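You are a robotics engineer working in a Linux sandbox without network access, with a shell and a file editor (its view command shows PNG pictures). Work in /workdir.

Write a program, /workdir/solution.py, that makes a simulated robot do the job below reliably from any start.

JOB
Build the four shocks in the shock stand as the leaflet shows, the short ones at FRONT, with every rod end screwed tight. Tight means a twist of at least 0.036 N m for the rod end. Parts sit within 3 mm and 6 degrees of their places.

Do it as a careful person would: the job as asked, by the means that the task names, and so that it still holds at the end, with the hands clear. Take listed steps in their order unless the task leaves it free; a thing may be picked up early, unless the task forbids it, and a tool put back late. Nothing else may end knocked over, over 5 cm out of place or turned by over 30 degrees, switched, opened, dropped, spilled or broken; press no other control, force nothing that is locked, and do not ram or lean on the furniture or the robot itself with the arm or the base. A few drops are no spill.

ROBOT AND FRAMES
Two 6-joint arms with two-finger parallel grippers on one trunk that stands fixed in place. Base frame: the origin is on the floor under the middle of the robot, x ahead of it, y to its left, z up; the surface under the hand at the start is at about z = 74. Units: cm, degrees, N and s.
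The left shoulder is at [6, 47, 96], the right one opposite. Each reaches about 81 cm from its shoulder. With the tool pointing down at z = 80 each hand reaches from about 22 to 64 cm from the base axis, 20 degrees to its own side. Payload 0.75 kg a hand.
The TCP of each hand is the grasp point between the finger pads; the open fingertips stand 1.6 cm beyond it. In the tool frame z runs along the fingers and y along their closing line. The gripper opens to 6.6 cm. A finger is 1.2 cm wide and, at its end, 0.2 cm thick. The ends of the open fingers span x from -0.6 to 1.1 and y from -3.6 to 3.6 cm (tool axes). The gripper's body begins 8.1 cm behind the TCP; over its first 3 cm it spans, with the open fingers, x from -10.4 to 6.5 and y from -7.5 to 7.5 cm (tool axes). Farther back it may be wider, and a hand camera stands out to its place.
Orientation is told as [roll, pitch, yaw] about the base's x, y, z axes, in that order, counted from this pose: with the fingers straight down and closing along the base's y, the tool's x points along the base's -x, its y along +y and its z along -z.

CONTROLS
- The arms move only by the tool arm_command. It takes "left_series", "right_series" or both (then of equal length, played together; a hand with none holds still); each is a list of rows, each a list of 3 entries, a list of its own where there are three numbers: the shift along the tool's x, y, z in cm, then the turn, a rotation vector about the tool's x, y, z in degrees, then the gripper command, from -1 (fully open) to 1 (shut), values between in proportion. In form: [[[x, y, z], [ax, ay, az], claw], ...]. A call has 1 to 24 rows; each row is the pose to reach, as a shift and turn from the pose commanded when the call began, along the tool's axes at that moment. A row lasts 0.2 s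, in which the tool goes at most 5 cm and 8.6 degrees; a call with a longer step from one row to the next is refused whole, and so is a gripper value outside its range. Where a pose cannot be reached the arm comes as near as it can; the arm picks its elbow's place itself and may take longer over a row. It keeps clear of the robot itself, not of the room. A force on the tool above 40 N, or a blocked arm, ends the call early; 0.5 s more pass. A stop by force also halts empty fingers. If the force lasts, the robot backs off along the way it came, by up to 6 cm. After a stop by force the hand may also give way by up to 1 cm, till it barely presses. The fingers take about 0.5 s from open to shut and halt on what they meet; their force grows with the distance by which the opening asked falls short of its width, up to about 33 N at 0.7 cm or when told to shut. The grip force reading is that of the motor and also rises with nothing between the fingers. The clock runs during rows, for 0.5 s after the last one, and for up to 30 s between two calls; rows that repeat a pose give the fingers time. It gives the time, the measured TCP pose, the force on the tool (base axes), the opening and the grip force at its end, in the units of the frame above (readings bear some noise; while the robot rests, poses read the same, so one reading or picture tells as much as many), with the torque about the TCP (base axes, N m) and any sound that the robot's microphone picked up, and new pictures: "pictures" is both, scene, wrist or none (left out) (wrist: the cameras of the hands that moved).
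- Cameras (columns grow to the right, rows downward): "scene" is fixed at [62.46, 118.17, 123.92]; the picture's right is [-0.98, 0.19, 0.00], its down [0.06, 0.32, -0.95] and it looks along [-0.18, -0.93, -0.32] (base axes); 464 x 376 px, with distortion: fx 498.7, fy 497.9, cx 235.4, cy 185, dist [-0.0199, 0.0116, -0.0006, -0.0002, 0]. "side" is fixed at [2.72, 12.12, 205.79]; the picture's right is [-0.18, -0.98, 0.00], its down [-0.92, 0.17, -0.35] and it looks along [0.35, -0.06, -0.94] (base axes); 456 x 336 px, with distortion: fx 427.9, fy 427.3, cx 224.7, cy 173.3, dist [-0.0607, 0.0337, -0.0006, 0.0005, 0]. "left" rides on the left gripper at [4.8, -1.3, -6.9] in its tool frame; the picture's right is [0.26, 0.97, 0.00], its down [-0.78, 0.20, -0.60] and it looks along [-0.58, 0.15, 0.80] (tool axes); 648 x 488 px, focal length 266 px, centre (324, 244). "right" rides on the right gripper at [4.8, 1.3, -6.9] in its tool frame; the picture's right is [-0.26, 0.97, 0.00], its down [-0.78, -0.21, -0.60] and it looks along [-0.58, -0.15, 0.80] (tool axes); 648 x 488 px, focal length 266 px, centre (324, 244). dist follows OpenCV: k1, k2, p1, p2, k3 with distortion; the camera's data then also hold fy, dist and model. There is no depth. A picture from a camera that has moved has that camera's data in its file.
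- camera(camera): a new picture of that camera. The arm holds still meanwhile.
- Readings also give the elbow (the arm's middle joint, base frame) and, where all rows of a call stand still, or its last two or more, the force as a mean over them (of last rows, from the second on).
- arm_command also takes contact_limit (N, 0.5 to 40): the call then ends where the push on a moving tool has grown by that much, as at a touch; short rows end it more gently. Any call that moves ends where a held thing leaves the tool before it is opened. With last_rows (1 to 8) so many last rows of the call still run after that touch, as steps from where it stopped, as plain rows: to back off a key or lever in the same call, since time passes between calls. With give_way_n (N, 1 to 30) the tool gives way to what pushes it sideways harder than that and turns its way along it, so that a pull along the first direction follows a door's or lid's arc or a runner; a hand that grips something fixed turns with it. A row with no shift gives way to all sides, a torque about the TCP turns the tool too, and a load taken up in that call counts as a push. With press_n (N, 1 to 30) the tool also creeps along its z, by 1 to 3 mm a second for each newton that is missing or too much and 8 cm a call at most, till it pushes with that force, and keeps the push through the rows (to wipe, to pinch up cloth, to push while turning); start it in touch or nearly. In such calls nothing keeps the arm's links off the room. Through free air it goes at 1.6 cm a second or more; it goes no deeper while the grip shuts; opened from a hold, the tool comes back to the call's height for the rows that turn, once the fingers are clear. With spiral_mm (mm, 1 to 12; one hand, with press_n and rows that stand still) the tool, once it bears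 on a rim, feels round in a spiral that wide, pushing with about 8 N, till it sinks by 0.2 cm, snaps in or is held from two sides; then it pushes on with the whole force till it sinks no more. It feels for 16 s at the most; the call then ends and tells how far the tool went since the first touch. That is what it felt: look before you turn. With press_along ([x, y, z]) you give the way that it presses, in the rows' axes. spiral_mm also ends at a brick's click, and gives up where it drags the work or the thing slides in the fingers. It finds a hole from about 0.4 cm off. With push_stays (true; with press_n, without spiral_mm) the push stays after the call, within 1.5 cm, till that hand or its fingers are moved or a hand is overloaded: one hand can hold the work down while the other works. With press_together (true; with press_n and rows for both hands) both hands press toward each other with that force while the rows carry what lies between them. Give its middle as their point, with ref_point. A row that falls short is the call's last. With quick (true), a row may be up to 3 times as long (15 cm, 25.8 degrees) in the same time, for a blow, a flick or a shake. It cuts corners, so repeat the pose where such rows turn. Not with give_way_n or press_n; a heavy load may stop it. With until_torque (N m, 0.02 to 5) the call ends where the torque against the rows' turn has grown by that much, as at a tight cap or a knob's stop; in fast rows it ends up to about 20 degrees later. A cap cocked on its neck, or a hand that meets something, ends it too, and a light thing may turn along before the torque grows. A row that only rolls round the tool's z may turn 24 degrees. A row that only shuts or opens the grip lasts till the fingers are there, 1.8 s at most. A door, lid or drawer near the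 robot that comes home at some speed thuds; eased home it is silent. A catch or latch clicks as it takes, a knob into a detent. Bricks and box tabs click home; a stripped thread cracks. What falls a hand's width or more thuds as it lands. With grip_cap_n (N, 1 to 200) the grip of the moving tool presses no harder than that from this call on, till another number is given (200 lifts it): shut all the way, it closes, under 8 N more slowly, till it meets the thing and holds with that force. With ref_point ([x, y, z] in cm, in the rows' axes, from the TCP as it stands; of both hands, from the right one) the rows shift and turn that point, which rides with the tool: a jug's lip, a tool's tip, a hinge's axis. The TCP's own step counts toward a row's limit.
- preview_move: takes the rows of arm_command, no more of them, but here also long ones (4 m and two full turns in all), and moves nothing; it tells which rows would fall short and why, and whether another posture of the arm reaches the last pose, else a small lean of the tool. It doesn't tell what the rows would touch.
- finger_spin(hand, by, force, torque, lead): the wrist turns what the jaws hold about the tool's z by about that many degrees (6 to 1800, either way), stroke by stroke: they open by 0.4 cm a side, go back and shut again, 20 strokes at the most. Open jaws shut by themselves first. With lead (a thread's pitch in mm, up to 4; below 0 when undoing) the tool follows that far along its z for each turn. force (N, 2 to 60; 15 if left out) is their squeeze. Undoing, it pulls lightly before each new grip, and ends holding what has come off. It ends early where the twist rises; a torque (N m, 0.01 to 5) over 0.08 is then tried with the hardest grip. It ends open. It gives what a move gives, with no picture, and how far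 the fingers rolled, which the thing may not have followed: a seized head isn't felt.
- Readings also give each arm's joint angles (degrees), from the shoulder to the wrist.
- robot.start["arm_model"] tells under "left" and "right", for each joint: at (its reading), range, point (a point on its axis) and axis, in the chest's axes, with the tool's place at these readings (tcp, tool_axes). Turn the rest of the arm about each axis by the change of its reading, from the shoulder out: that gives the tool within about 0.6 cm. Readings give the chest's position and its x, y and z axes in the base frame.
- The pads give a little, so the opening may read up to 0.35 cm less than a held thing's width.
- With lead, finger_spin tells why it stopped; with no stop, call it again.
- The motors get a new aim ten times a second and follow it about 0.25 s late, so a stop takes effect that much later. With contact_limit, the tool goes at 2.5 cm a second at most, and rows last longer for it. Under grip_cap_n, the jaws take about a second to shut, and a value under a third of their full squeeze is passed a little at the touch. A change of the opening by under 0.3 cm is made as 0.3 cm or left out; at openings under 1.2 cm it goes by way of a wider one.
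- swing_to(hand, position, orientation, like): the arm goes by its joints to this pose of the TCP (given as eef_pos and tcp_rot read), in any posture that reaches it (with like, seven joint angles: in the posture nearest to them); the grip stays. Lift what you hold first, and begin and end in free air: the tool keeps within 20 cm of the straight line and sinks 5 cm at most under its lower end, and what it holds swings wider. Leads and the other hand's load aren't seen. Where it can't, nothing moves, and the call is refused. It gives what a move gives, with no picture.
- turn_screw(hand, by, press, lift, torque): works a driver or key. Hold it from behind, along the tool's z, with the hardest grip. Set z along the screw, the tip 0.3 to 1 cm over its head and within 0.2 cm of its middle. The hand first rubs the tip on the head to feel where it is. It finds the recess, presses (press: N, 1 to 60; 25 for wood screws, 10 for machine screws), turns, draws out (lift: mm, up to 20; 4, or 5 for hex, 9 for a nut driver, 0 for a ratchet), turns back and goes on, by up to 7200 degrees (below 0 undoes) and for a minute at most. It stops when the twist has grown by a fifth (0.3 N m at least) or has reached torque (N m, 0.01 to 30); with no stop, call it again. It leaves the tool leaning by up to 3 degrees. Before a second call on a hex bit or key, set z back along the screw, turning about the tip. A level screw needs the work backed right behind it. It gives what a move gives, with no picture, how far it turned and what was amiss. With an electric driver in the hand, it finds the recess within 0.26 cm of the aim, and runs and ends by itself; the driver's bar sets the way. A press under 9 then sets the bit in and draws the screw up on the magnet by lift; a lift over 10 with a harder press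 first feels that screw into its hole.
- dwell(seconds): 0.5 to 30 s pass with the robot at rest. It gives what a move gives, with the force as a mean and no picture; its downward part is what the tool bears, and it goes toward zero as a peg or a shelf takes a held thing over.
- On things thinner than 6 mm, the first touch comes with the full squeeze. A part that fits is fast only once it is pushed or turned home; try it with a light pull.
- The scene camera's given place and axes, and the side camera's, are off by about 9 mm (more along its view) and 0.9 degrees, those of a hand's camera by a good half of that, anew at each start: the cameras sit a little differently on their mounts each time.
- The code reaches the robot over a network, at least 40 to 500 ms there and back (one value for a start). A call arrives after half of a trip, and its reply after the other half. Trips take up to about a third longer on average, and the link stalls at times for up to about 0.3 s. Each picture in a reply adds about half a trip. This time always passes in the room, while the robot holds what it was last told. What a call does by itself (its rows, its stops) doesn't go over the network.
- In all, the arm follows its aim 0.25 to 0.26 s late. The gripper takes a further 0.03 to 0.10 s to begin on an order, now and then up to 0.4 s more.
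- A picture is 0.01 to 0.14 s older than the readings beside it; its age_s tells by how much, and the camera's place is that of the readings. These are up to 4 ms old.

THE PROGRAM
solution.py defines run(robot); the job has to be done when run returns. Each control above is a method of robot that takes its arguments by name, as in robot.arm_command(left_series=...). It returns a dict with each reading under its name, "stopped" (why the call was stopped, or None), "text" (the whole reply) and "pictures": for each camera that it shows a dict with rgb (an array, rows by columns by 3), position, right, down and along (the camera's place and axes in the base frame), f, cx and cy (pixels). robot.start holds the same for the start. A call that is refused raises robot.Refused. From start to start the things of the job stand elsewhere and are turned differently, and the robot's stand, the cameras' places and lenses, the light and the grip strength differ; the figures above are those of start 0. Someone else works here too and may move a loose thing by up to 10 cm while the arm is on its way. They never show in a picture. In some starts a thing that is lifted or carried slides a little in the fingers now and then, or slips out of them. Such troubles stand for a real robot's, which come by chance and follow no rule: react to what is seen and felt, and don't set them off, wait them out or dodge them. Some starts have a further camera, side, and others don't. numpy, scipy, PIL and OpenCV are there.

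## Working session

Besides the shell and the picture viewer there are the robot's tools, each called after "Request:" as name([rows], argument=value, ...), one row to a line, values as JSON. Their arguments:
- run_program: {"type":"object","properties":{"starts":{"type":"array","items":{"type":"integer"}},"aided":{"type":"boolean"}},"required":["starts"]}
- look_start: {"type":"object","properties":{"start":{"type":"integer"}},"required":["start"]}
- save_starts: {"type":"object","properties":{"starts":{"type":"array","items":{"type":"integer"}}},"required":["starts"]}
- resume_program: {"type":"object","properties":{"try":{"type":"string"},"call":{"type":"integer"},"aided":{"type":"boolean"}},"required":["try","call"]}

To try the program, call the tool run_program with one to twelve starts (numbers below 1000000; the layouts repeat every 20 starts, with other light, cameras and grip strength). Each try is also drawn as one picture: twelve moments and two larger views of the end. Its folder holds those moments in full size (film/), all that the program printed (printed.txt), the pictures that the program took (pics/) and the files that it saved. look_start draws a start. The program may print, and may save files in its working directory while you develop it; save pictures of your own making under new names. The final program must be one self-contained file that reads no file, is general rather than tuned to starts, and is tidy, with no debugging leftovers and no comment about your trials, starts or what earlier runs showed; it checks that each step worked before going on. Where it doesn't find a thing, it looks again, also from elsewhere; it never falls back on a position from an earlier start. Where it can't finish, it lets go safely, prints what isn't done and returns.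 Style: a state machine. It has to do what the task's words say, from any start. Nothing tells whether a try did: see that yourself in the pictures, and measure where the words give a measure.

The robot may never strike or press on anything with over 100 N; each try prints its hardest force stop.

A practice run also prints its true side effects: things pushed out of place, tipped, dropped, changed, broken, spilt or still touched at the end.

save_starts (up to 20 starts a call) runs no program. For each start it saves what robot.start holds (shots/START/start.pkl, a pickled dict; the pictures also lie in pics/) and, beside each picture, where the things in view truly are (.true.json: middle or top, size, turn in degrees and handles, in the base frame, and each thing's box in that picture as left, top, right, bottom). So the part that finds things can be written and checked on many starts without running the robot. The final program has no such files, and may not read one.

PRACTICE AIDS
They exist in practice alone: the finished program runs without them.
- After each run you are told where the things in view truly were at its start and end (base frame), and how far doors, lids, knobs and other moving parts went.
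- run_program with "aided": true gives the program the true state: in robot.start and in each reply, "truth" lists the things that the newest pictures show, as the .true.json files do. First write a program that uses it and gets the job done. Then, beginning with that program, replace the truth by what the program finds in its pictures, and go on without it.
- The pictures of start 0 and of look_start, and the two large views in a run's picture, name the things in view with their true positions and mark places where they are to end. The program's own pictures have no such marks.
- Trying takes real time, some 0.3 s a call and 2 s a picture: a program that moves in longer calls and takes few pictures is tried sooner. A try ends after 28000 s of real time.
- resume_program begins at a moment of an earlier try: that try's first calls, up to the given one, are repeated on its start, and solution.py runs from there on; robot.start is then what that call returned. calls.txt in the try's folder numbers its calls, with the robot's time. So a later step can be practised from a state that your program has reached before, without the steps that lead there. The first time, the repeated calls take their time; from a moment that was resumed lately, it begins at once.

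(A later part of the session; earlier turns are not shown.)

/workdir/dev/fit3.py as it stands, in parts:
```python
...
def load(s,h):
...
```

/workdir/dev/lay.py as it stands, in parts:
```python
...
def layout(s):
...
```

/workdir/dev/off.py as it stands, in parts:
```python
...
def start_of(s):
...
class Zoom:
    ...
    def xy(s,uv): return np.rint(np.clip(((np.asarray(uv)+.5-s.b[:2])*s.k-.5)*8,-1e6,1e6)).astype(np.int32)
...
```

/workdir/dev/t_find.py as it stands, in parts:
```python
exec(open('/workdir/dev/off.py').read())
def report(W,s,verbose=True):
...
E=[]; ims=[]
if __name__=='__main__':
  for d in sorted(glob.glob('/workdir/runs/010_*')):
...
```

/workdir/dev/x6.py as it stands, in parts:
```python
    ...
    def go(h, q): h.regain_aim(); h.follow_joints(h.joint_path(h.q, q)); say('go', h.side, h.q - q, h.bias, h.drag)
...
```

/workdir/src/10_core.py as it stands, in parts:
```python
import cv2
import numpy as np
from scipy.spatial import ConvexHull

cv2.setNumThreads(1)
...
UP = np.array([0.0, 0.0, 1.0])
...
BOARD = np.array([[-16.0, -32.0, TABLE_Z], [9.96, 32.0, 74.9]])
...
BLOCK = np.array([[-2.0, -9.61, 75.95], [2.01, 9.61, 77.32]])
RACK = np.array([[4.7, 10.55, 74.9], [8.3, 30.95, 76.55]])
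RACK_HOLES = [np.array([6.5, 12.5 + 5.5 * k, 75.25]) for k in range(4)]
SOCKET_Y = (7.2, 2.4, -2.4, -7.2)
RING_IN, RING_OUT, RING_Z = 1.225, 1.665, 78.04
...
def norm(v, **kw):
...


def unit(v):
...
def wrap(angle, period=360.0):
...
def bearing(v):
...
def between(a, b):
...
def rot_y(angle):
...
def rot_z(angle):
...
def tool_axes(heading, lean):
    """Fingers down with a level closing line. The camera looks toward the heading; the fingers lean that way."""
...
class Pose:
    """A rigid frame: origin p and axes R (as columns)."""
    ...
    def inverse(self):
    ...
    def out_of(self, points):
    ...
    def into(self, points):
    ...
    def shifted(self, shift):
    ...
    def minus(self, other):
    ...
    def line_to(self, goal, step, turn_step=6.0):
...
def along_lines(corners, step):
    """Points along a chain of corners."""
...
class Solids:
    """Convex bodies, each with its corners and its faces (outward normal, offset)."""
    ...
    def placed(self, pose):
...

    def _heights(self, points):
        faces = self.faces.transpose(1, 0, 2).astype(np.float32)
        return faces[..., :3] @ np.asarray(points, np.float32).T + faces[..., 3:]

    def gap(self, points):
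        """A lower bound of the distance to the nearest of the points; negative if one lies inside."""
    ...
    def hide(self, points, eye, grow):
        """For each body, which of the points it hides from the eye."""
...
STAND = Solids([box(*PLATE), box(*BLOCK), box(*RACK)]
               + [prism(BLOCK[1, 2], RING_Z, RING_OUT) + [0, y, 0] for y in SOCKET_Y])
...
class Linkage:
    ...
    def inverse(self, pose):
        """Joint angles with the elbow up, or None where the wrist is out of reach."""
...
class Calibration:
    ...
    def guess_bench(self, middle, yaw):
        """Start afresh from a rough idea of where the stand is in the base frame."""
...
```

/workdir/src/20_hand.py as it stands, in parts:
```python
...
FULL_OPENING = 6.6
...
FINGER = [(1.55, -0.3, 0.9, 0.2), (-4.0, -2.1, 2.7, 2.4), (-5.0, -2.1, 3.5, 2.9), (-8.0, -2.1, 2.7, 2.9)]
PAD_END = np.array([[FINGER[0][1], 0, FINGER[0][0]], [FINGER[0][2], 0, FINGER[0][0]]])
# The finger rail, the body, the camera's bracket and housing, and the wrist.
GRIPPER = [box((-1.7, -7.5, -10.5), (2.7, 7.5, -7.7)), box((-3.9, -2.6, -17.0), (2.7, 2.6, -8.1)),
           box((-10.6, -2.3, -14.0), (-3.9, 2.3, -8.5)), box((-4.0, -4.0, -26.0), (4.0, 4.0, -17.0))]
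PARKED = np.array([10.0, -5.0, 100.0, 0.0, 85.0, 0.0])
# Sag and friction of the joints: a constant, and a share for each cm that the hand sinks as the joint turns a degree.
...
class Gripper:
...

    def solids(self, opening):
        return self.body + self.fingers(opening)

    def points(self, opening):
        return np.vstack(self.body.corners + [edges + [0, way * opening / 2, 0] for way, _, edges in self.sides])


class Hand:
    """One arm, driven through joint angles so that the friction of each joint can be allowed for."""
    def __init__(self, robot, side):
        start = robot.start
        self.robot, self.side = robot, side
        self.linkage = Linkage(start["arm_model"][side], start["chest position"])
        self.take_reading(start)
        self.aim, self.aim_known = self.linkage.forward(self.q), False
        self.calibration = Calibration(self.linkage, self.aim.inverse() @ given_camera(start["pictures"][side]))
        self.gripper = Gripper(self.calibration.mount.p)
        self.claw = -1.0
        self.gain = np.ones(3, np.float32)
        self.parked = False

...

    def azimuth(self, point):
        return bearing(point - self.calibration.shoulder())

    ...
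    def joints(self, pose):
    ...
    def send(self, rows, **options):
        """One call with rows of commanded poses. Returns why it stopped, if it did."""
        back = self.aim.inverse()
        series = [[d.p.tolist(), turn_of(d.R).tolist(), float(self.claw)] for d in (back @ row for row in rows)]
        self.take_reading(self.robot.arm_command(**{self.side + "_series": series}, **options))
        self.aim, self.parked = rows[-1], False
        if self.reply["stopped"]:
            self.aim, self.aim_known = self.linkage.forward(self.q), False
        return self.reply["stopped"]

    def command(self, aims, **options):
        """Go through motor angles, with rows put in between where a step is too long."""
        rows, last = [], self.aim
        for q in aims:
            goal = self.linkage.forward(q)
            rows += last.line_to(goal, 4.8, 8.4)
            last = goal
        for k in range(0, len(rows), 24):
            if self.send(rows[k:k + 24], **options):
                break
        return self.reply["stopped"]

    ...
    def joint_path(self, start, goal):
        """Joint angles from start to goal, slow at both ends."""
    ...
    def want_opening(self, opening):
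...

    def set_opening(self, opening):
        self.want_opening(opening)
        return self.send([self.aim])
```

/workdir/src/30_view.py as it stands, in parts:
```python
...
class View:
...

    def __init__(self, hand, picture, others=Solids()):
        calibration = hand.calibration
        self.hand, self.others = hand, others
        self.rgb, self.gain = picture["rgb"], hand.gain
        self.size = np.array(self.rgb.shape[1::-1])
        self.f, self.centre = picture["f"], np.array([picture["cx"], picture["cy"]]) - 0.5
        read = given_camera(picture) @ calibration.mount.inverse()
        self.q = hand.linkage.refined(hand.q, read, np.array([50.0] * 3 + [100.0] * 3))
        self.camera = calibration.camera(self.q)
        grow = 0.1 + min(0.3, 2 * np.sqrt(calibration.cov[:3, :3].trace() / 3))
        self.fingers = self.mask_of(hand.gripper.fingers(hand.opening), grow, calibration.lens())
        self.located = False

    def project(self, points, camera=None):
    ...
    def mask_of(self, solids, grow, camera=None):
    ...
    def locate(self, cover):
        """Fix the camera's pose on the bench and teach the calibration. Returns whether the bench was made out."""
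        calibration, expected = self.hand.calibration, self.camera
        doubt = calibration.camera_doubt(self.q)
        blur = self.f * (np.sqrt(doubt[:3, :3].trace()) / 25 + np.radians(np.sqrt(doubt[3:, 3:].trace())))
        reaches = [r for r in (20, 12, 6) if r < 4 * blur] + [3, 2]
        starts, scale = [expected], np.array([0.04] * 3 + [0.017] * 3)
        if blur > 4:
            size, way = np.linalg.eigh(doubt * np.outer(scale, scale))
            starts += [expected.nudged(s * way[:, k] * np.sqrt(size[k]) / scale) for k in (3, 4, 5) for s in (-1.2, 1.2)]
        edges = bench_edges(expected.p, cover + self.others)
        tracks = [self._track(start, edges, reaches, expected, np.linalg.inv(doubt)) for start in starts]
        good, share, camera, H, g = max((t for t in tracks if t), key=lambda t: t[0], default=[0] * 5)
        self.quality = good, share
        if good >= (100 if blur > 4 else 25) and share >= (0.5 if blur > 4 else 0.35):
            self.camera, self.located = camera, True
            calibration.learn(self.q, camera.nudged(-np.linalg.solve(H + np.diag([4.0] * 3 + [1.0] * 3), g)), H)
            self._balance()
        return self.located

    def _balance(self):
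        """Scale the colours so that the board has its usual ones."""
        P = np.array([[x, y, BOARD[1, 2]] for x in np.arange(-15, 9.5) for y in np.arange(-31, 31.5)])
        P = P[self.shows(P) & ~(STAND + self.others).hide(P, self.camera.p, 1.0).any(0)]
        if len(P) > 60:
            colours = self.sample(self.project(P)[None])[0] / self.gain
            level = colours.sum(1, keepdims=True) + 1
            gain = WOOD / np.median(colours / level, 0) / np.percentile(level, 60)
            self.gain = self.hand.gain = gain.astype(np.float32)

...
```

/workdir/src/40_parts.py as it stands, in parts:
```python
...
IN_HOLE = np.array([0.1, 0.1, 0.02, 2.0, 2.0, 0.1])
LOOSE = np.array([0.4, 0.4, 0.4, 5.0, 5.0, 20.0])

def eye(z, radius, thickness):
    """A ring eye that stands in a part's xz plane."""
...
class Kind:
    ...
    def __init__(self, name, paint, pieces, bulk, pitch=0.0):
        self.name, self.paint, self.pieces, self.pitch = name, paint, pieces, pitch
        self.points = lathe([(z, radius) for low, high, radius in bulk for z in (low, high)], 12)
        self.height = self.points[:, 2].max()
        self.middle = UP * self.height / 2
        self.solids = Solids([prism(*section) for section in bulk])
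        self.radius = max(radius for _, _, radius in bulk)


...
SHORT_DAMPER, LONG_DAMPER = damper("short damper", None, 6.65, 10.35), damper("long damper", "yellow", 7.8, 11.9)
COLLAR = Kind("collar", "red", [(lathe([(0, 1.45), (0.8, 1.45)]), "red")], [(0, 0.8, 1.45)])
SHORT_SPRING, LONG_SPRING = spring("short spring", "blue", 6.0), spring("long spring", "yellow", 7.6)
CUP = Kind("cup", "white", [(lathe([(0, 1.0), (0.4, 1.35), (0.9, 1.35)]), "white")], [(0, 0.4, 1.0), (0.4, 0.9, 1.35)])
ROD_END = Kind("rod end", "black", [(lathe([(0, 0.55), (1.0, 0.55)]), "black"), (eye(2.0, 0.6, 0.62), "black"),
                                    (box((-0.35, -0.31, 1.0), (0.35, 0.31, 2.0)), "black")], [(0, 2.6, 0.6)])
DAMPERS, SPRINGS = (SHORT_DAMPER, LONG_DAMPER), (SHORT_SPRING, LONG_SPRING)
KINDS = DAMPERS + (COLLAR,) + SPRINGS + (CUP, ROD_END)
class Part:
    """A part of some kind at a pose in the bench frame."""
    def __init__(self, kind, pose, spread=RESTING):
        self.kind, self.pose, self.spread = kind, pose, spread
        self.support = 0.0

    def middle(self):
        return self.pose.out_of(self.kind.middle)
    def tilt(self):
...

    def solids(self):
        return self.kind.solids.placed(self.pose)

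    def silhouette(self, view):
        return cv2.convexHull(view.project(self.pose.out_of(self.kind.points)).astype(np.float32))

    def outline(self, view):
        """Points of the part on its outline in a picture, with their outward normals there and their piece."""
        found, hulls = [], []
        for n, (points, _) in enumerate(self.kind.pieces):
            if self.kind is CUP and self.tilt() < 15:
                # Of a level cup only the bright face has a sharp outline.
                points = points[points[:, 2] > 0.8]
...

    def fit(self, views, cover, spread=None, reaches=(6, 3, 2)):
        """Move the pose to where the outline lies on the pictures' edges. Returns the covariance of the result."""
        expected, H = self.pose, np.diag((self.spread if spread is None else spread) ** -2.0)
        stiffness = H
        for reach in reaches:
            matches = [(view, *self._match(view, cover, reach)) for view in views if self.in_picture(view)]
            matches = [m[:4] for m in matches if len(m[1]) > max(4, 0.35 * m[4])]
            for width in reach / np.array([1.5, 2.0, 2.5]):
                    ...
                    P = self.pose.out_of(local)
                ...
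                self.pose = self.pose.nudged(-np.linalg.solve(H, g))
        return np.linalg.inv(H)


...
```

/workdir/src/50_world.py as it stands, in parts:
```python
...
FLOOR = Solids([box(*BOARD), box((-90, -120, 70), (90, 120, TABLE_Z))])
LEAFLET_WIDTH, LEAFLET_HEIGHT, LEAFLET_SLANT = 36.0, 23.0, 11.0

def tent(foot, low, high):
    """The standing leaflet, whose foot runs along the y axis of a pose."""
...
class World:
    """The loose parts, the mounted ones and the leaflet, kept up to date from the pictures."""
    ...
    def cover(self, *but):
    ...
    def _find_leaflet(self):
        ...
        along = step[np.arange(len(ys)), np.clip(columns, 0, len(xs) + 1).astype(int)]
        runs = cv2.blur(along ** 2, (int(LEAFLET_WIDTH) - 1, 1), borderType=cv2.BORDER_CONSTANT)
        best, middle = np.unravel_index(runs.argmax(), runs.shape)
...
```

View /workdir/v/m.png

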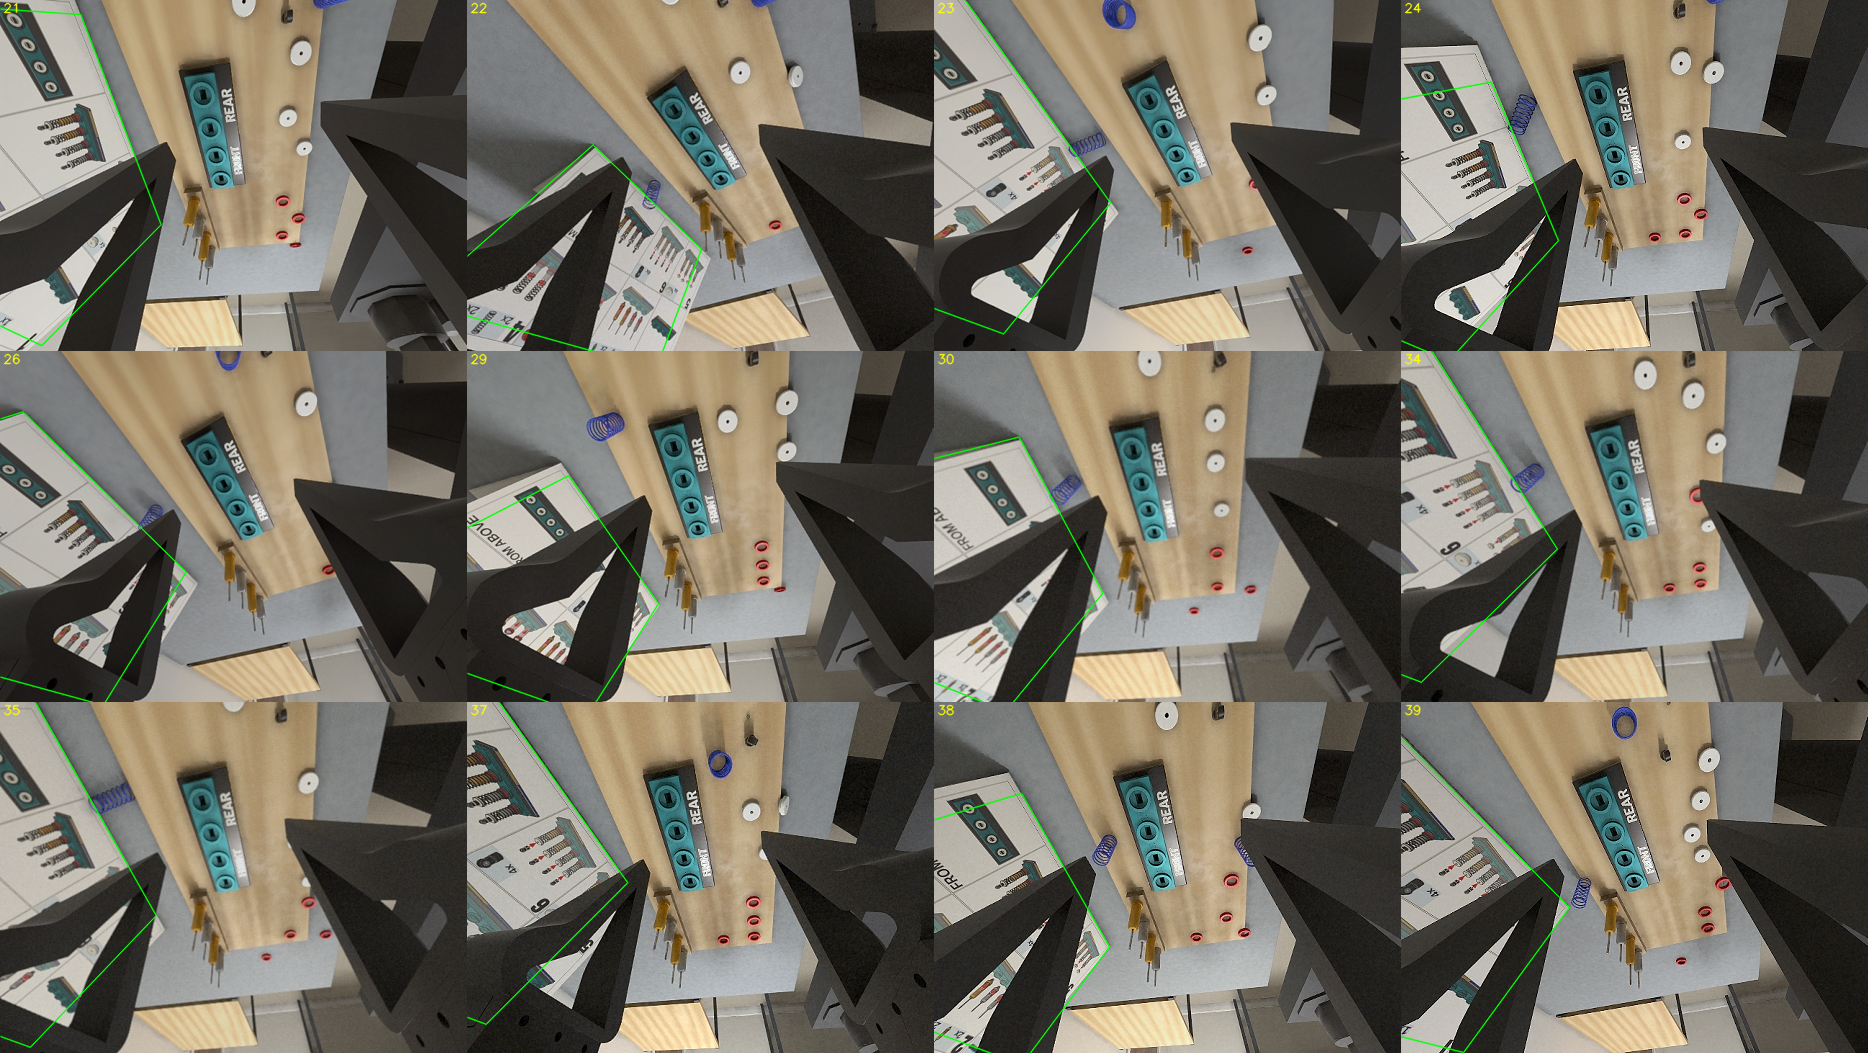

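```bash
cd /workdir && python3 - <<'E'
s=open('src/50_world.py').read()
s=s.replace('LEAFLET_SLANT = 36.0, 23.0','LEAFLET_SLANT = 44.0, 23.0').replace('(int(LEAFLET_WIDTH) - 1, 1)','(int(LEAFLET_WIDTH) - 3, 1)')
open('src/50_world.py','w').write(s)

s=open('src/10_core.py').read()
s=s.replace('''import cv2
import numpy as np
from scipy.spatial import ConvexHull
''','''from functools import cached_property, lru_cache
from itertools import product

import cv2
import numpy as np
from scipy.optimize import linear_sum_assignment
from scipy.spatial import ConvexHull
''')
s=s.replace('''    def _heights(self, points):''','''    @cached_property
    def points(self):
        """The corners, and some points inside."""
        return np.vstack([np.vstack([c, (c[::2] + c.mean(0)) / 2, c.mean(0)]) for c in self.corners])

    def _heights(self, points):''')
open('src/10_core.py','w').write(s)

s=open('src/20_hand.py').read()
s=s.replace('''PAD_END = np.array([[FINGER[0][1], 0, FINGER[0][0]], [FINGER[0][2], 0, FINGER[0][0]]])
''','''PAD = along_lines(np.array([[FINGER[k][side], 0, FINGER[k][0]] for k, side in ((1, 1), (0, 1), (0, 2), (1, 2))]), 0.03)
''')
s=s.replace("PARKED = np.array([10.0,","PARKED = np.array([0.0,")
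s=s.replace('''    def solids(self, opening):
        return self.body + self.fingers(opening)

    def points(self, opening):
        return np.vstack(self.body.corners + [edges + [0, way * opening / 2, 0] for way, _, edges in self.sides])
''','''    @lru_cache(64)
    def solids(self, opening):
        return self.body + self.fingers(opening)

    @lru_cache(64)
    def points(self, opening):
        """Points along the edges."""
        body = [along_lines(corners[[0, 1, 3, 2, 0, 4, 5, 1, 5, 7, 3, 7, 6, 2, 6, 4]], 1.5) for corners in self.body.corners]
        fingers = [edges + [0, way * opening / 2, 0] for way, _, edges in self.sides]
        return np.unique(np.vstack(body + fingers).round(3), axis=0)
''')
s=s.replace('''        self.claw = -1.0
''','''        self.claw = self.claw_sent = -1.0
        self.load = self.held = None
''')
s=s.replace('''    def azimuth(self, point):''','''    def solids(self):
        """The gripper and its load, in the bench frame."""
        pose = self.pose()
        solids = self.gripper.solids(round(self.opening, 1)).placed(pose)
        return solids + self.load.kind.solids.placed(pose @ self.held) if self.load else solids

    def looking(self, target, R, distance, row=115):
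        """The pose with the given axes from which the camera has a target in that row, ahead of the fingers."""
        lens = self.calibration.lens()
        return Pose(target - R @ lens.out_of(unit([0.0, (row - 244) / 266, 1.0]) * distance), R)

    def azimuth(self, point):''')
s=s.replace("self.aim, self.parked = rows[-1], False","self.aim, self.claw_sent, self.parked = rows[-1], self.claw, False")
s=s.replace('''        """Go through motor angles, with rows put in between where a step is too long."""
        rows, last = [], self.aim
''','''        """Work the fingers, then go through motor angles, with rows put in between where a step is too long."""
        rows, last = [self.aim] * (self.claw != self.claw_sent), self.aim
''')
s=s.replace('''    def set_opening(self, opening):
        self.want_opening(opening)
        return self.send([self.aim])
''','''    def set_opening(self, opening):
        self.want_opening(opening)
        self.send([self.aim])
''')
open('src/20_hand.py','w').write(s)

s=open('src/30_view.py').read()
s=s.replace('''hand.gripper.fingers(hand.opening), grow, calibration.lens())
''','''hand.gripper.fingers(hand.opening), grow, calibration.lens())
        self.fingers |= self.mask_of(other, 0.15)
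''')
s=s.replace('''    def __init__(self, hand, picture, others=Solids()):''','''    def __init__(self, hand, picture, other=Solids()):''').replace("self.hand, self.others = hand, others","self.hand = hand")
s=s.replace("cover + self.others","cover").replace("self._balance()","self._balance(cover)").replace("def _balance(self):","def _balance(self, cover):").replace("~(STAND + self.others).hide(P, self.camera.p, 1.0)","~(STAND + cover).hide(P, self.camera.p, 0.6)")
open('src/30_view.py','w').write(s)

s=open('src/40_parts.py').read()
s=s.replace('''    def fit(self, views, cover, spread=None, reaches=(6, 3, 2)):
        """Move the pose to where the outline lies on the pictures' edges. Returns the covariance of the result."""
        expected, H = self.pose, np.diag((self.spread if spread is None else spread) ** -2.0)
        stiffness = H
''','''    def fit(self, views, cover, heading=0.0, reaches=(6, 3, 2)):
        """Move the pose to where the outline lies on the pictures' edges. The spread counts from the heading."""
        frame = np.kron(np.eye(2), rot_z(heading))
        expected, stiffness = self.pose, frame * self.spread ** -2.0 @ frame.T
''').replace('''        return np.linalg.inv(H)
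''','').replace("LOOSE = np.array([0.4, 0.4, 0.4, 5.0, 5.0, 20.0])","IN_HAND = np.array([0.3, 0.2, 0.3, 1.0, 3.0, 1.0])")
open('src/40_parts.py','w').write(s)
E
cat > src/60_plan.py <<'E'


# ---------------------------------------------------------------------------------------------------------------------
# Planning: grips, ways to a seat, paths, and where the other hand watches from
# ---------------------------------------------------------------------------------------------------------------------

DAMPER_FOOT, COLLAR_FOOT, SPRING_FOOT = 76.0, 78.3, 79.1
LEAST_ROOM = 0.3
ANY_SPIN = range(0, 360, 15)
NO_WAY = 100.0


class Seat:
    """Where a part is to stand upright. The heights are those of its foot: seated, the lowest and highest at which it
    may be let go, where the fit begins to guide it, and clear of everything. Yaws, if given, are the only ones."""

    def __init__(self, kind, xy, seated, lowest, highest, entry, clear, yaws=None, name=None):
        self.kind, self.xy, self.yaws, self.name = kind, np.array(xy), yaws, name
        self.seated, self.entry, self.clear = seated, entry, clear
        self.levels = np.linspace(lowest, highest, int((highest - lowest) / 0.6) + 2) if highest > lowest else [lowest]

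    def at(self, z, yaw=0.0):
        return Pose(np.r_[self.xy, z], rot_z(yaw))


def leaflet_steps():
    """The seats of the stand, step by step: dampers, collars, springs, cups, rod ends."""
    columns = []
    for n, y in enumerate(SOCKET_Y):
        damper, spring = (SHORT_DAMPER, SHORT_SPRING) if y > 0 else (LONG_DAMPER, LONG_SPRING)
        shoulder, tip = DAMPER_FOOT + damper.bulk[2][1], DAMPER_FOOT + damper.height
        cup = SPRING_FOOT + spring.height - CUP.bulk[0][1]
        heights = ((damper, DAMPER_FOOT, DAMPER_FOOT, DAMPER_FOOT, BLOCK[1, 2], RING_Z + 1.3, (-90, 90)),
                   (COLLAR, COLLAR_FOOT, COLLAR_FOOT + 0.3, shoulder - 1.1, shoulder, tip + 1.2, None),
                   (spring, SPRING_FOOT, SPRING_FOOT + 0.3, shoulder - 1.1, shoulder, tip + 1.2, None),
                   (CUP, cup, cup + 0.5, cup + 0.5, tip, tip + 1.2, None),
                   (ROD_END, tip - 0.7, tip - 0.35, tip - 0.35, tip, tip + 1.2, None))
        columns.append([Seat(kind, (0.0, y), *rest, "the %s of shock %d" % (kind.name, n + 1)) for kind, *rest in heights])
    return [list(step) for step in zip(*columns)]


class Grip:
    """The tool's pose in a part's frame. The pads' lowest corner is at the height tip, and the part's axis passes
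    through the middle of as much of the pads as lies within rise above that."""

    def __init__(self, lean, tip, rise, width, spins=ANY_SPIN, cost=0.0):
        R = tool_axes(0, lean)
        pad = PAD @ R.T
        section = pad[pad[:, 2] <= pad[:, 2].min() + rise, 0]
        self.tool = Pose([-(section.min() + section.max()) / 2, 0, tip - pad[:, 2].min()], R)
        self.width, self.spins = width, spins
        self.cost = cost + abs(lean - 10) / 30 + 0.5 * (lean < 0)


@lru_cache(None)
def grips(kind):
    if kind in DAMPERS:
        holds = [(kind.height - 2.2, 1.1, 0.38)]
    elif kind in SPRINGS:
        holds = [(kind.height - 2.6, 1.2, 2.56), (kind.height - 2.0, 0.6, 2.56, ANY_SPIN, 0.7)]
    elif kind is ROD_END:
        holds = [(1.25, 0.75, 0.62, (0, 180)), (1.3, 0.6, 1.2, (90, 270), 3.0)]
    else:
        holds = [(0.15, 0.35, 2.9) if kind is COLLAR else (0.2, 0.45, 2.7)]
    return sorted((Grip(lean, *hold) for hold in holds for lean in range(-60, 61, 5)), key=lambda grip: grip.cost)


def backed_off(pose):
    """From here a hand sees what it is about to take, or has just let go."""
    return pose.shifted(4.0 * UP - 3.5 * pose.R[:, 2])


def heading_of(pose):
    return bearing(pose.R[:, 1]) - 90.0


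class Route:
    """One part's way to a seat: the hand, its grip, and its pose and opening for taking the part."""

    def __init__(self, cost, hand, part, seat, grip, pose, opening):
        self.cost, self.hand, self.part, self.seat = cost, hand, part, seat
        self.grip, self.pose, self.opening = grip, pose, opening


class Planner:
    """Plans for the world as it is when the planner is made."""

    def __init__(self, world, hands):
        self.world, self.hands = world, hands
        self.picks, self.places = {}, {}

    @lru_cache(32)
    def obstacles(self, *but):
        return self.world.cover(*but) + self.world.leaflet

    @staticmethod
    def room(hand, pose, opening, obstacles, floor=0.25, loaded=False):
        """How near a gripper comes to the obstacles; it may come nearer to the floor by the given amount."""
        points = hand.gripper.points(opening)
        if loaded and hand.load:
            points = np.vstack([points, hand.held.out_of(hand.load.kind.solids.points)])
        points = pose.out_of(points)
        return min(obstacles.gap(points), hand.gripper.solids(opening).gap(pose.into(obstacles.points)),
                   FLOOR.gap(points) + floor)

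    @staticmethod
    def strain(hand, *poses):
        """A cost of reaching the poses."""
        slack = 8.0
        for pose in poses:
            slack = min(slack, hand.slack(pose))
            if slack < 0:
                return NO_WAY
        return (8 - slack) / 4 + abs(wrap(heading_of(poses[0]) - hand.azimuth(poses[0].p))) / 60

    def pick(self, hand, part, grip, heading=None):
        """The best pose and opening for a grip on a part, with their cost. A heading, if given, is preferred."""
        R = part.pose.R
        if grip.spins is ANY_SPIN:
            level = bearing((R.T @ UP)[:2]) if part.tilt() > 5 else -bearing(R[:, 0])
            R = R @ rot_z(level)
        options = []
        for spin in grip.spins:
            pose = Pose(part.pose.p, R @ rot_z(spin)) @ grip.tool
            if abs(pose.R[2, 1]) < 0.17 and pose.R[2, 2] < -0.45:
                off = 0.0 if heading is None else abs(wrap(heading_of(pose) - heading)) / 15
                options.append((self.strain(hand, pose, backed_off(pose)) + off + 3 * abs(pose.R[2, 1]), pose))
        best = NO_WAY, None, None
        for cost, pose in sorted(options, key=lambda option: option[0]):
            for extra, spare in ((0.0, 1.6), (1.0, 1.0)):
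                if cost + extra >= best[0]:
                    break
                opening, obstacles = round(grip.width + spare, 1), self.obstacles(part)
                room = self.room(hand, pose, opening, obstacles, floor=0.25)
                if room > LEAST_ROOM and self.room(hand, backed_off(pose), opening, obstacles) > 2 * LEAST_ROOM \
                        and hand.gripper.body.gap(pose.into(part.solids().points)) > 2 * LEAST_ROOM:
                    tight = max(0.0, 1.0 - self.room(hand, pose, opening, obstacles, floor=1.0))
                    best = min(best, (cost + extra + 3 * tight, pose, opening), key=lambda option: option[0])
        return best

    def place(self, hand, part, held, width, seat, yaws=None):
        """The best yaw and level at which to let a held part go, with their cost."""
        tool, opening, obstacles = held.inverse(), round(width + 1.0, 1), self.obstacles(part)
        ahead = hand.azimuth(np.r_[seat.xy, 0]) - heading_of(tool)
        options = [(self.strain(hand, seat.at(seat.clear, yaw) @ tool, seat.at(seat.levels[0], yaw) @ tool), yaw)
                   for yaw in yaws or ahead + np.array(ANY_SPIN)]
        best = NO_WAY, None, None
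        for cost, yaw in sorted(options):
            for level in seat.levels:
                fall = cost + 0.4 * (level - seat.levels[0])
                if fall >= best[0]:
                    break
                pose = seat.at(level, yaw) @ tool
                if self.room(hand, pose, opening, obstacles) > LEAST_ROOM:
                    tight = max(0.0, 0.9 - self.room(hand, pose, opening, obstacles, floor=1.0))
                    best = min(best, (fall + 3 * tight, yaw, level), key=lambda option: option[0])
        return best

    def _place_cost(self, hand, part, grip, seat):
        held = grip.tool.inverse()
        if not seat.yaws:
            return self.place(hand, part, held, grip.width, seat)[0]
        # How a damper's eye is turned shows only after it is lifted, so the hand needs leeway to turn it.
        ahead = hand.azimuth(np.r_[seat.xy, 0])
        costs = [self.place(hand, part, held, grip.width, seat, [ahead + off])[0] for off in (0, -25, 25)]
        return costs[0] + min(4.0, max(costs) - costs[0])

    def route(self, part, seat, hands=None):
        """The cheapest way to take a part and put it on a seat with one grip."""
        best = Route(NO_WAY, *[None] * 6)
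        for grip, hand in product(grips(part.kind), hands or self.hands):
            if grip.cost >= best.cost:
                break
            if (hand, grip, seat) not in self.places:
                self.places[hand, grip, seat] = self._place_cost(hand, part, grip, seat)
            cost = grip.cost + self.places[hand, grip, seat]
            if cost < best.cost:
                heading = round(hand.azimuth(np.r_[seat.xy, 0]), -1) if seat.yaws else None
                if (hand, grip, part, heading) not in self.picks:
                    self.picks[hand, grip, part, heading] = self.pick(hand, part, grip, heading)
                more, pose, opening = self.picks[hand, grip, part, heading]
                if cost + more < best.cost:
                    best = Route(cost + more, hand, part, seat, grip, pose, opening)
        return best

    def rests(self, part):
        """Free places where a part can be stood for a while: the rack for a damper, else the board."""
        kind, others = part.kind, self.world.cover(part)
        if kind in DAMPERS:
            top = RACK[1, 2]
            return [Seat(kind, hole[:2], hole[2], hole[2], hole[2], top, top + 1.5) for hole in RACK_HOLES
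                    if others.gap((hole + 4 * UP)[None]) > 0.5]
        z = BOARD[1, 2]
        return [Seat(kind, (x, y), z, z + 0.03, z + 0.03, z + 0.3, z + 2.5) for x in (-8.2, -13.0, 7.0, 0.0)
                for y in np.arange(-24.0, 25.0, 4.0) if others.gap(np.array([[x, y, z + 0.5]])) > 3.2]

    def relay(self, part, seat):
        """The first leg of the cheapest way to a seat by way of a rest."""
        best, cheapest, tried = Route(NO_WAY, *[None] * 6), NO_WAY, 0
        for rest in sorted(self.rests(part), key=lambda rest: norm(rest.xy - seat.xy) + norm(rest.xy - part.pose.p[:2])):
            first = self.route(part, rest)
            if first.hand and tried < 4:
                again = Part(part.kind, rest.at(rest.seated, heading_of(part.pose)))
                self.world.loose[self.world.loose.index(part)] = again
                cost = first.cost + Planner(self.world, self.hands).route(again, seat).cost
                self.world.loose[self.world.loose.index(again)] = part
                tried += cost < NO_WAY
                if cost < cheapest:
                    best, cheapest = first, cost
        return best

    def next_route(self, seats):
        """The easiest of the routes that together fill the seats best, or None."""
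        parts = [part for part in self.world.loose if part.kind in [seat.kind for seat in seats]]
        routes = {(part, seat): self.route(part, seat) for part in parts for seat in seats if part.kind is seat.kind}
        costs = np.array([[min(routes[part, seat].cost, 20 + norm(part.pose.p[:2] - seat.xy) / 10) + part.doubt()
                           if (part, seat) in routes else NO_WAY for seat in seats] for part in parts])
        pairs = sorted(zip(*linear_sum_assignment(costs.reshape(-1, len(seats)))), key=lambda pair: costs[pair])
        for part, seat in ((parts[i], seats[j]) for i, j in pairs if costs[i, j] < NO_WAY):
            route = routes[part, seat] if routes[part, seat].hand else self.relay(part, seat)
            if route.hand:
                return route
        return None

    def path(self, hand, goal, other):
        """Joint angles that take a hand to a pose over all that stands in the way, or None."""
        start, obstacles = hand.pose(), self.obstacles(hand.load) + other
        opening = round(max(hand.opening, (1 - hand.claw) * FULL_OPENING / 2), 1)
        ends = [(end, self.room(hand, end, opening, obstacles, 0.0, True)) for end in (start, goal)]

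        def surplus(q):
            pose = hand.calibration.tool(q)
            need = min([2.0] + [room - 0.15 + 0.3 * norm(pose.minus(end) * [1, 1, 0, 0.15, 0.15, 0.15]) for end, room in ends])
            return self.room(hand, pose, opening, obstacles, 0.0, True) - need

        best, most = None, -0.8
        for height in (0, 83, 86, 89, 92, 95, 99, 104, 110):
            if 0 < height < min(start.p[2], goal.p[2]):
                continue
            up, down = self._raised(hand, start, height), self._raised(hand, goal, height)
            legs = [[hand.calibration.joints(pose) for pose in line]
                    for line in ([up] if up is start else start.line_to(up, 2.2), [down] + down.line_to(goal, 2.2))]
            if any(q is None for q in legs[0] + legs[1]):
                continue
            rise, fall = legs[0] + legs[0][-1:] if up is not start else [], legs[1] if down is not goal else []
            path = rise + hand.joint_path(legs[0][-1], legs[1][0]) + fall
            least = min(surplus(q) for a, b in zip([hand.q] + path, path) for q in ((a + b) / 2, b))
            if least >= 0:
                return path
            if least > most:
                best, most = path, least
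        return best

    @staticmethod
    def _raised(hand, pose, height):
        """The pose lifted to a height, and drawn in toward the shoulder as far as reach demands."""
        if pose.p[2] >= height - 0.5:
            return pose
        inward = -rot_z(hand.azimuth(pose.p))[:, 0]
        lifted = [pose.shifted((height - pose.p[2]) * UP + k * inward) for k in range(12)]
        return next((up for up in lifted if hand.slack(up) > -3), pose)

    def watch(self, hand, worker, low):
        """A pose from which a hand sees the foot of the worker's load from the side, and stays clear of the worker
        down to the pose low. Its present pose will do if it is nearly as good. None if there is none."""
        pose, part = worker.pose(), worker.load
        points = (pose @ worker.held).out_of(part.kind.points[part.kind.points[:, 2] < 1.4])
        target, body = points.mean(0), worker.gripper.solids(round(worker.opening + 1.0, 1))
        busy, obstacles = body.placed(pose) + body.placed(low), self.obstacles(part)
        own_ray, wanted = target - worker.calibration.camera(worker.q).p, 18 if part.kind in DAMPERS else 33
        options = [(-0.8, hand.pose())]
        for distance, off, rise in product((16, 19, 22, 26, 31), (0, -15, 15, -30, 30, -50, 50), (0, 12)):
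            R = tool_axes(hand.azimuth(target) + off, 75 - wanted - rise)
            options.append((abs(off) / 60, hand.looking(target, R, distance, 135)))
        ranked = []
        for cost, option in options:
            camera = option @ hand.calibration.lens()
            ray, (x, y, z) = target - camera.p, camera.into(target)
            if z > 10 and abs(x / z) < 0.6 and -0.7 < y / z < -0.25 and hand.slack(option) > -1:
                hidden = (body.placed(pose) + obstacles).hide(points, camera.p, 0.1).any(0).mean()
                ranked.append((cost + norm(ray) / 6 + abs(between(ray, -UP) - 90 + wanted) / 10 + 4 * hidden
                               + max(0.0, abs(between(ray, own_ray) - 90) - 25) / 8, option))
        for _, option in sorted(ranked, key=lambda option: option[0]):
            if self.room(hand, option, FULL_OPENING, obstacles, 0.0) > 1.5 \
                    and self.room(hand, option, FULL_OPENING, busy, 50.0) > 3.0:
                return option
        return None

    def strokes(self, part, seat):
        """The hand, grip and range of headings (from, to) with which to screw a rod end down, or None."""
        best, cheapest, obstacles = None, NO_WAY, self.obstacles(part)
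        for hand, lean in product(self.hands, range(0, 56, 5)):
            grip, ahead = Grip(lean, 1.3, 0.7, 0.62), hand.azimuth(part.pose.p)

            def free(off):
                pose = seat.at(seat.levels[0], ahead + off) @ grip.tool
                return hand.slack(pose.shifted(2 * UP)) > 0 and self.room(hand, pose, SWING_OPENING, obstacles) > 0.5

            ends = [next((off - way * 5 for off in range(0, way * 101, way * 5) if not free(off)), way * 100)
                    for way in (1, -1)]
            span = ends[0] - ends[1]
            stroke = 180 if span >= 180 else 90 if span >= 90 else span
            cost = lean / 20 + 270 / max(stroke, 1) + 2 * (stroke < 90)
            if span >= 70 and cost < cheapest:
                middle = ahead + (ends[0] + ends[1]) / 2
                best, cheapest = (hand, grip, middle + stroke / 2, middle - stroke / 2), cost
        return best


SWING_OPENING = 2.4
E
python3 - <<'E'
s=open('/workdir/src/40_parts.py').read()
s=s.replace("self.name, self.paint, self.pieces, self.pitch = name, paint, pieces, pitch","self.name, self.paint, self.pieces, self.bulk, self.pitch = name, paint, pieces, bulk, pitch")
s=s.replace('''        self.support = 0.0

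''','''        self.support, self.failures = 0.0, 0

    def doubt(self):
        """A cost of choosing this part next."""
        return 25.0 * max(0.0, 1.0 - self.support) + 3.0 * self.failures

''')
open('/workdir/src/40_parts.py','w').write(s)
E
cat > dev/t_plan.py <<'E'
exec(open('/workdir/dev/off.py').read())
def truth_world(s):
    o,T=layout(s); W=World()
    for t in T:
        if 'damper' in t['name']: continue
        kind=[k for k in KINDS if k.name in t['name']][0]
        R=rot_z(t['yaw']+(90 if t['tilt']>80 else 0))@rot_y(t['tilt']) if t['tilt']>1 else np.eye(3)
        c=np.array(t['centre'])-o
        if t['tilt']<1: c[2]=(74.9 if c[2]-kind.height/2>74.5 else 74)+kind.height/2
        if t['tilt']>80: c[2]=75.28
        if 1<t['tilt']<80:
            R=min((rot_z(a)@rot_y(t['tilt']) for a in range(0,360,90)),key=lambda R:-FLOOR.gap((kind.points-kind.middle)@R.T+c)-(abs(c[0]+16)<1)*-R[0,2]-(c[1]>32)*R[1,2])
        W.loose.append(Part(kind,Pose(c-R@kind.middle,R)))
    for k in range(4):
        W.loose.append(Part(DAMPERS[1-k%2],Pose(RACK_HOLES[k],rot_z(90))))
        c=np.array([-11.5,-14-4.5*k,74.9])
        while W.cover().gap(c[None]+UP*.5)<1.5: c[0]+=.5
        W.loose.append(Part(ROD_END,Pose(c,rot_z(90))))
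    for p in W.loose: p.support=3
    W.leaflet=tent(Pose([17.2,0,74],np.eye(3)),-22,22)
    rb=start_of(s); H=[Hand(rb,'left'),Hand(rb,'right')]
    for h in H: h.calibration.guess_bench(o[:2],0); h.q=PARKED.copy()
    return W,H
def lean(p): return np.degrees(np.arctan2(-p.R[2,0],-p.R[2,2]))
if __name__=='__main__':
  for s in map(int,sys.argv[1:]):
    W,H=truth_world(s); print('layout',s,layout(s)[0]); 
    for seats in leaflet_steps():
        while seats:
            t0=time.time(); P=Planner(W,H); r=P.next_route(seats)
            if not r: print('   NO ROUTE',[x.name for x in seats],[p.middle() for p in W.loose if p.kind in [x.kind for x in seats]]); break
            h=r.hand; o=H[1-H.index(h)]; held=r.grip.tool.inverse(); c,yaw,level=P.place(h,r.part,held,r.grip.width,r.seat)
            t1=time.time(); low=r.seat.at(level,yaw)@r.grip.tool; h.q=h.joints(backed_off(r.pose)); h.load,h.held,h.opening=r.part,held,r.grip.width; h.want_opening(0)
            hov=r.seat.at(r.seat.clear,yaw)@r.grip.tool; path=P.path(h,hov,Solids()); h.q=h.joints(hov)
            w=P.watch(o,h,low)
            ws='none' if w is None else 'same' if norm(w.p-o.pose().p)<.01 else '%.0f' %norm((w@o.calibration.lens()).p-(hov@held).p)
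            if w: o.q=o.joints(w)
            msg='   %-5s %-12s %s -> %5.1f%s cost %.1f phi %3.0f pick(lean %3.0f hd %4.0f op %.1f) place(hd %4.0f fall %.1f) rows %s watch %s  %.1f+%.1fs'%(h.side,r.part.kind.name,r.part.middle()[:2].round(0),r.seat.xy[1],'' if r.seat.name else ' RELAY',r.cost,lean(r.grip.tool),lean(r.pose),wrap(heading_of(r.pose)-h.azimuth(r.pose.p)),r.opening,wrap(heading_of(low)-h.azimuth(low.p)),level-r.seat.seated,path and len(path),ws,t1-t0,time.time()-t1)
            h.load=None; h.opening=6.6; r.part.pose=r.seat.at(r.seat.seated,yaw)
            if r.seat.name: W.loose.remove(r.part); W.mounted.append(r.part); seats.remove(r.seat)
            if r.part.kind is ROD_END and r.seat.name:
                t0=time.time(); st=Planner(W,H).strokes(r.part,r.seat); msg+='  SCREW '+('NONE' if not st else '%s lean %.0f stroke %.0f %.1fs'%(st[0].side,lean(st[1].tool),st[2]-st[3],time.time()-t0))
            print(msg)
E
python3 dev/t_plan.py 2 10
```

```text
layout 2 [ 50.  -21.8   0. ]
   right long damper  [ 6. 12.] ->  -2.4 cost 1.0 phi  25 pick(lean  25 hd   -7 op 2.0) place(hd    0 fall 0.0) rows 12 watch 22  0.3+0.0s
   right short damper [ 6. 18.] ->   7.2 cost 1.8 phi  30 pick(lean  30 hd    4 op 2.0) place(hd    0 fall 0.0) rows 9 watch 19  0.2+0.0s
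   left  short damper [ 6. 29.] ->  18.0 RELAY cost 2.2 phi  55 pick(lean  55 hd  -22 op 2.0) place(hd   15 fall 0.0) rows 30 watch 26  0.4+0.2s
   right short damper [ 6. 18.] ->   2.4 cost 5.2 phi  30 pick(lean  30 hd  -11 op 2.0) place(hd    0 fall 0.0) rows 23 watch 19  0.1+0.1s
   right long damper  [ 6. 24.] ->  12.5 RELAY cost 1.5 phi  45 pick(lean  45 hd    1 op 2.0) place(hd   15 fall 0.0) rows 8 watch 16  0.4+0.0s
   right long damper  [ 6. 12.] ->  -7.2 cost 1.6 phi  25 pick(lean  25 hd  -22 op 2.0) place(hd    0 fall 0.0) rows 25 watch 22  0.1+0.1s
   right collar       [-12.  28.] ->  -7.2 cost 0.9 phi  20 pick(lean  20 hd    1 op 4.5) place(hd   15 fall 0.9) rows 20 watch none  1.4+0.1s
   right collar       [-12.  16.] ->   2.4 cost 1.3 phi   5 pick(lean   5 hd   -7 op 4.5) place(hd   45 fall 0.9) rows 18 watch 31  1.2+0.0s
   right collar       [-4. 28.] ->   7.2 cost 2.3 phi  35 pick(lean  35 hd    7 op 4.5) place(hd  -60 fall 0.9) rows 24 watch same  0.7+0.1s
   right collar       [-16.  22.] ->  -2.4 cost 2.5 phi   0 pick(lean  35 hd  -60 op 4.5) place(hd   30 fall 1.5) rows 26 watch same  0.4+0.1s
   right long spring  [  8. -31.] ->  -7.2 cost 0.3 phi  10 pick(lean  10 hd    7 op 4.2) place(hd    0 fall 0.8) rows 19 watch none  0.4+0.0s
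   right short spring [-16. -12.] ->   7.2 cost 0.6 phi  10 pick(lean  10 hd    5 op 4.2) place(hd    0 fall 1.4) rows 23 watch 26  0.4+0.1s
   right long spring  [  1. -31.] ->  -2.4 cost 0.8 phi  10 pick(lean  10 hd   -7 op 4.2) place(hd    0 fall 2.0) rows 21 watch 31  0.3+0.1s
   right short spring [13.  4.] ->   2.4 cost 2.0 phi  25 pick(lean  25 hd    3 op 4.2) place(hd   60 fall 1.4) rows 20 watch 26  0.4+0.1s
   right cup          [-12.  10.] ->  -2.4 cost 1.2 phi  10 pick(lean  10 hd   -3 op 4.3) place(hd    0 fall 0.5) rows 15 watch same  0.8+0.0s
   right cup          [ -7. -18.] ->   7.2 cost 1.2 phi  10 pick(lean  10 hd    4 op 4.3) place(hd    0 fall 0.5) rows 19 watch 26  0.6+0.1s
   right cup          [-10.  -6.] ->  -7.2 cost 1.5 phi  10 pick(lean  10 hd   16 op 4.3) place(hd    0 fall 0.5) rows 13 watch none  0.4+0.1s
   right cup          [-17.  -2.] ->   2.4 cost 2.5 phi   0 pick(lean  40 hd  -42 op 4.3) place(hd   15 fall 0.5) rows 28 watch same  0.2+0.2s
   right rod end      [-12. -14.] ->   7.2 cost 1.2 phi  10 pick(lean  10 hd   71 op 2.2) place(hd    0 fall 0.4) rows 24 watch same  0.3+0.1s  SCREW right lean 0 stroke 180 0.1s
   right rod end      [-12. -18.] ->   2.4 cost 1.3 phi  10 pick(lean  10 hd   78 op 2.2) place(hd    0 fall 0.4) rows 25 watch same  0.3+0.1s  SCREW right lean 0 stroke 180 0.1s
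   right rod end      [-12. -28.] ->  -7.2 cost 1.4 phi  10 pick(lean  10 hd  -86 op 2.2) place(hd    0 fall 0.4) rows 28 watch none  0.2+0.1s  SCREW right lean 0 stroke 180 0.1s
   right rod end      [-12. -23.] ->  -2.4 cost 1.4 phi  10 pick(lean  10 hd   86 op 2.2) place(hd    0 fall 0.4) rows 25 watch 31  0.1+0.1s  SCREW right lean 0 stroke 180 0.1s
layout 10 [50.  -1.8  0. ]
   left  short damper [ 6. 18.] ->   7.2 cost 1.4 phi  20 pick(lean  20 hd    1 op 2.0) place(hd    0 fall 0.0) rows 15 watch 19  0.3+0.1s
   left  short damper [ 6. 29.] ->   2.4 cost 1.9 phi  30 pick(lean  30 hd  -24 op 2.0) place(hd   15 fall 0.0) rows 27 watch 19  0.1+0.1s
   left  long damper  [ 6. 12.] ->  -2.4 cost 2.3 phi  40 pick(lean  40 hd   -9 op 2.0) place(hd    0 fall 0.0) rows 22 watch 16  0.1+0.1s
   NO ROUTE ['the long damper of shock 4'] [array([ 6.5, 23.5, 81.2])]
   left  collar       [-5. 39.] ->   7.2 cost 1.1 phi  15 pick(lean  15 hd   29 op 4.5) place(hd    0 fall 0.9) rows 22 watch 26  1.0+0.1s
   right collar       [-12.  16.] ->  -7.2 cost 2.5 phi  40 pick(lean  40 hd   -2 op 4.5) place(hd   30 fall 0.9) rows 21 watch 19  0.9+0.1s
   left  collar       [-20.  32.] ->   2.4 cost 3.4 phi  30 pick(lean  30 hd  -40 op 4.5) place(hd  -30 fall 2.1) rows 24 watch 22  0.7+0.1s
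   left  collar       [-12.  28.] ->  -2.4 cost 3.9 phi  45 pick(lean  45 hd  -43 op 4.5) place(hd  -30 fall 3.2) rows 24 watch 19  0.3+0.1s
   right long spring  [  5. -39.] ->  -7.2 cost 0.3 phi  15 pick(lean  15 hd   -7 op 4.2) place(hd    0 fall 0.3) rows 12 watch 26  1.4+0.0s
   right short spring [ -3. -22.] ->   7.2 cost 2.8 phi  45 pick(lean  45 hd   30 op 4.2) place(hd   15 fall 2.5) rows 23 watch 22  1.3+0.1s
   right short spring [12. -3.] ->   2.4 cost 4.3 phi  40 pick(lean  40 hd    8 op 4.2) place(hd  -30 fall 1.4) rows 18 watch 22  0.9+0.1s
   NO ROUTE ['the long spring of shock 3'] [array([ -1.1 , -35.9 ,  75.28])]
   right cup          [ -4. -16.] ->  -2.4 cost 0.4 phi  20 pick(lean  20 hd   -6 op 4.3) place(hd    0 fall 0.5) rows 17 watch 26  0.6+0.1s
   right cup          [-12.  -9.] ->  -7.2 cost 1.3 phi  10 pick(lean  10 hd   -3 op 4.3) place(hd    0 fall 0.5) rows 16 watch same  0.4+0.1s
   left  cup          [-12.   6.] ->   7.2 cost 1.4 phi  20 pick(lean  20 hd   -6 op 4.3) place(hd    0 fall 0.5) rows 15 watch 26  0.2+0.1s
   left  cup          [-12.  -3.] ->   2.4 cost 1.5 phi  25 pick(lean  25 hd   -2 op 4.3) place(hd    0 fall 0.5) rows 13 watch 26  0.1+0.1s
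   right rod end      [-12. -23.] ->  -7.2 cost 1.1 phi  15 pick(lean  15 hd   56 op 2.2) place(hd    0 fall 0.4) rows 17 watch 26  0.4+0.1s  SCREW right lean 10 stroke 90 0.1s
   right rod end      [-12. -18.] ->  -2.4 cost 1.3 phi  20 pick(lean  20 hd   51 op 2.2) place(hd    0 fall 0.4) rows 22 watch 26  0.3+0.1s  SCREW right lean 20 stroke 90 0.1s
   right rod end      [-12. -14.] ->   2.4 cost 2.2 phi  30 pick(lean  30 hd   46 op 2.2) place(hd  -15 fall 0.4) rows 28 watch 22  0.2+0.1s  SCREW left lean 30 stroke 90 0.0s
   right rod end      [-12. -28.] ->   7.2 cost 2.4 phi  40 pick(lean  40 hd   62 op 2.2) place(hd    0 fall 0.4) rows 30 watch 19  0.1+0.1s  SCREW left lean 15 stroke 90 0.1s
```

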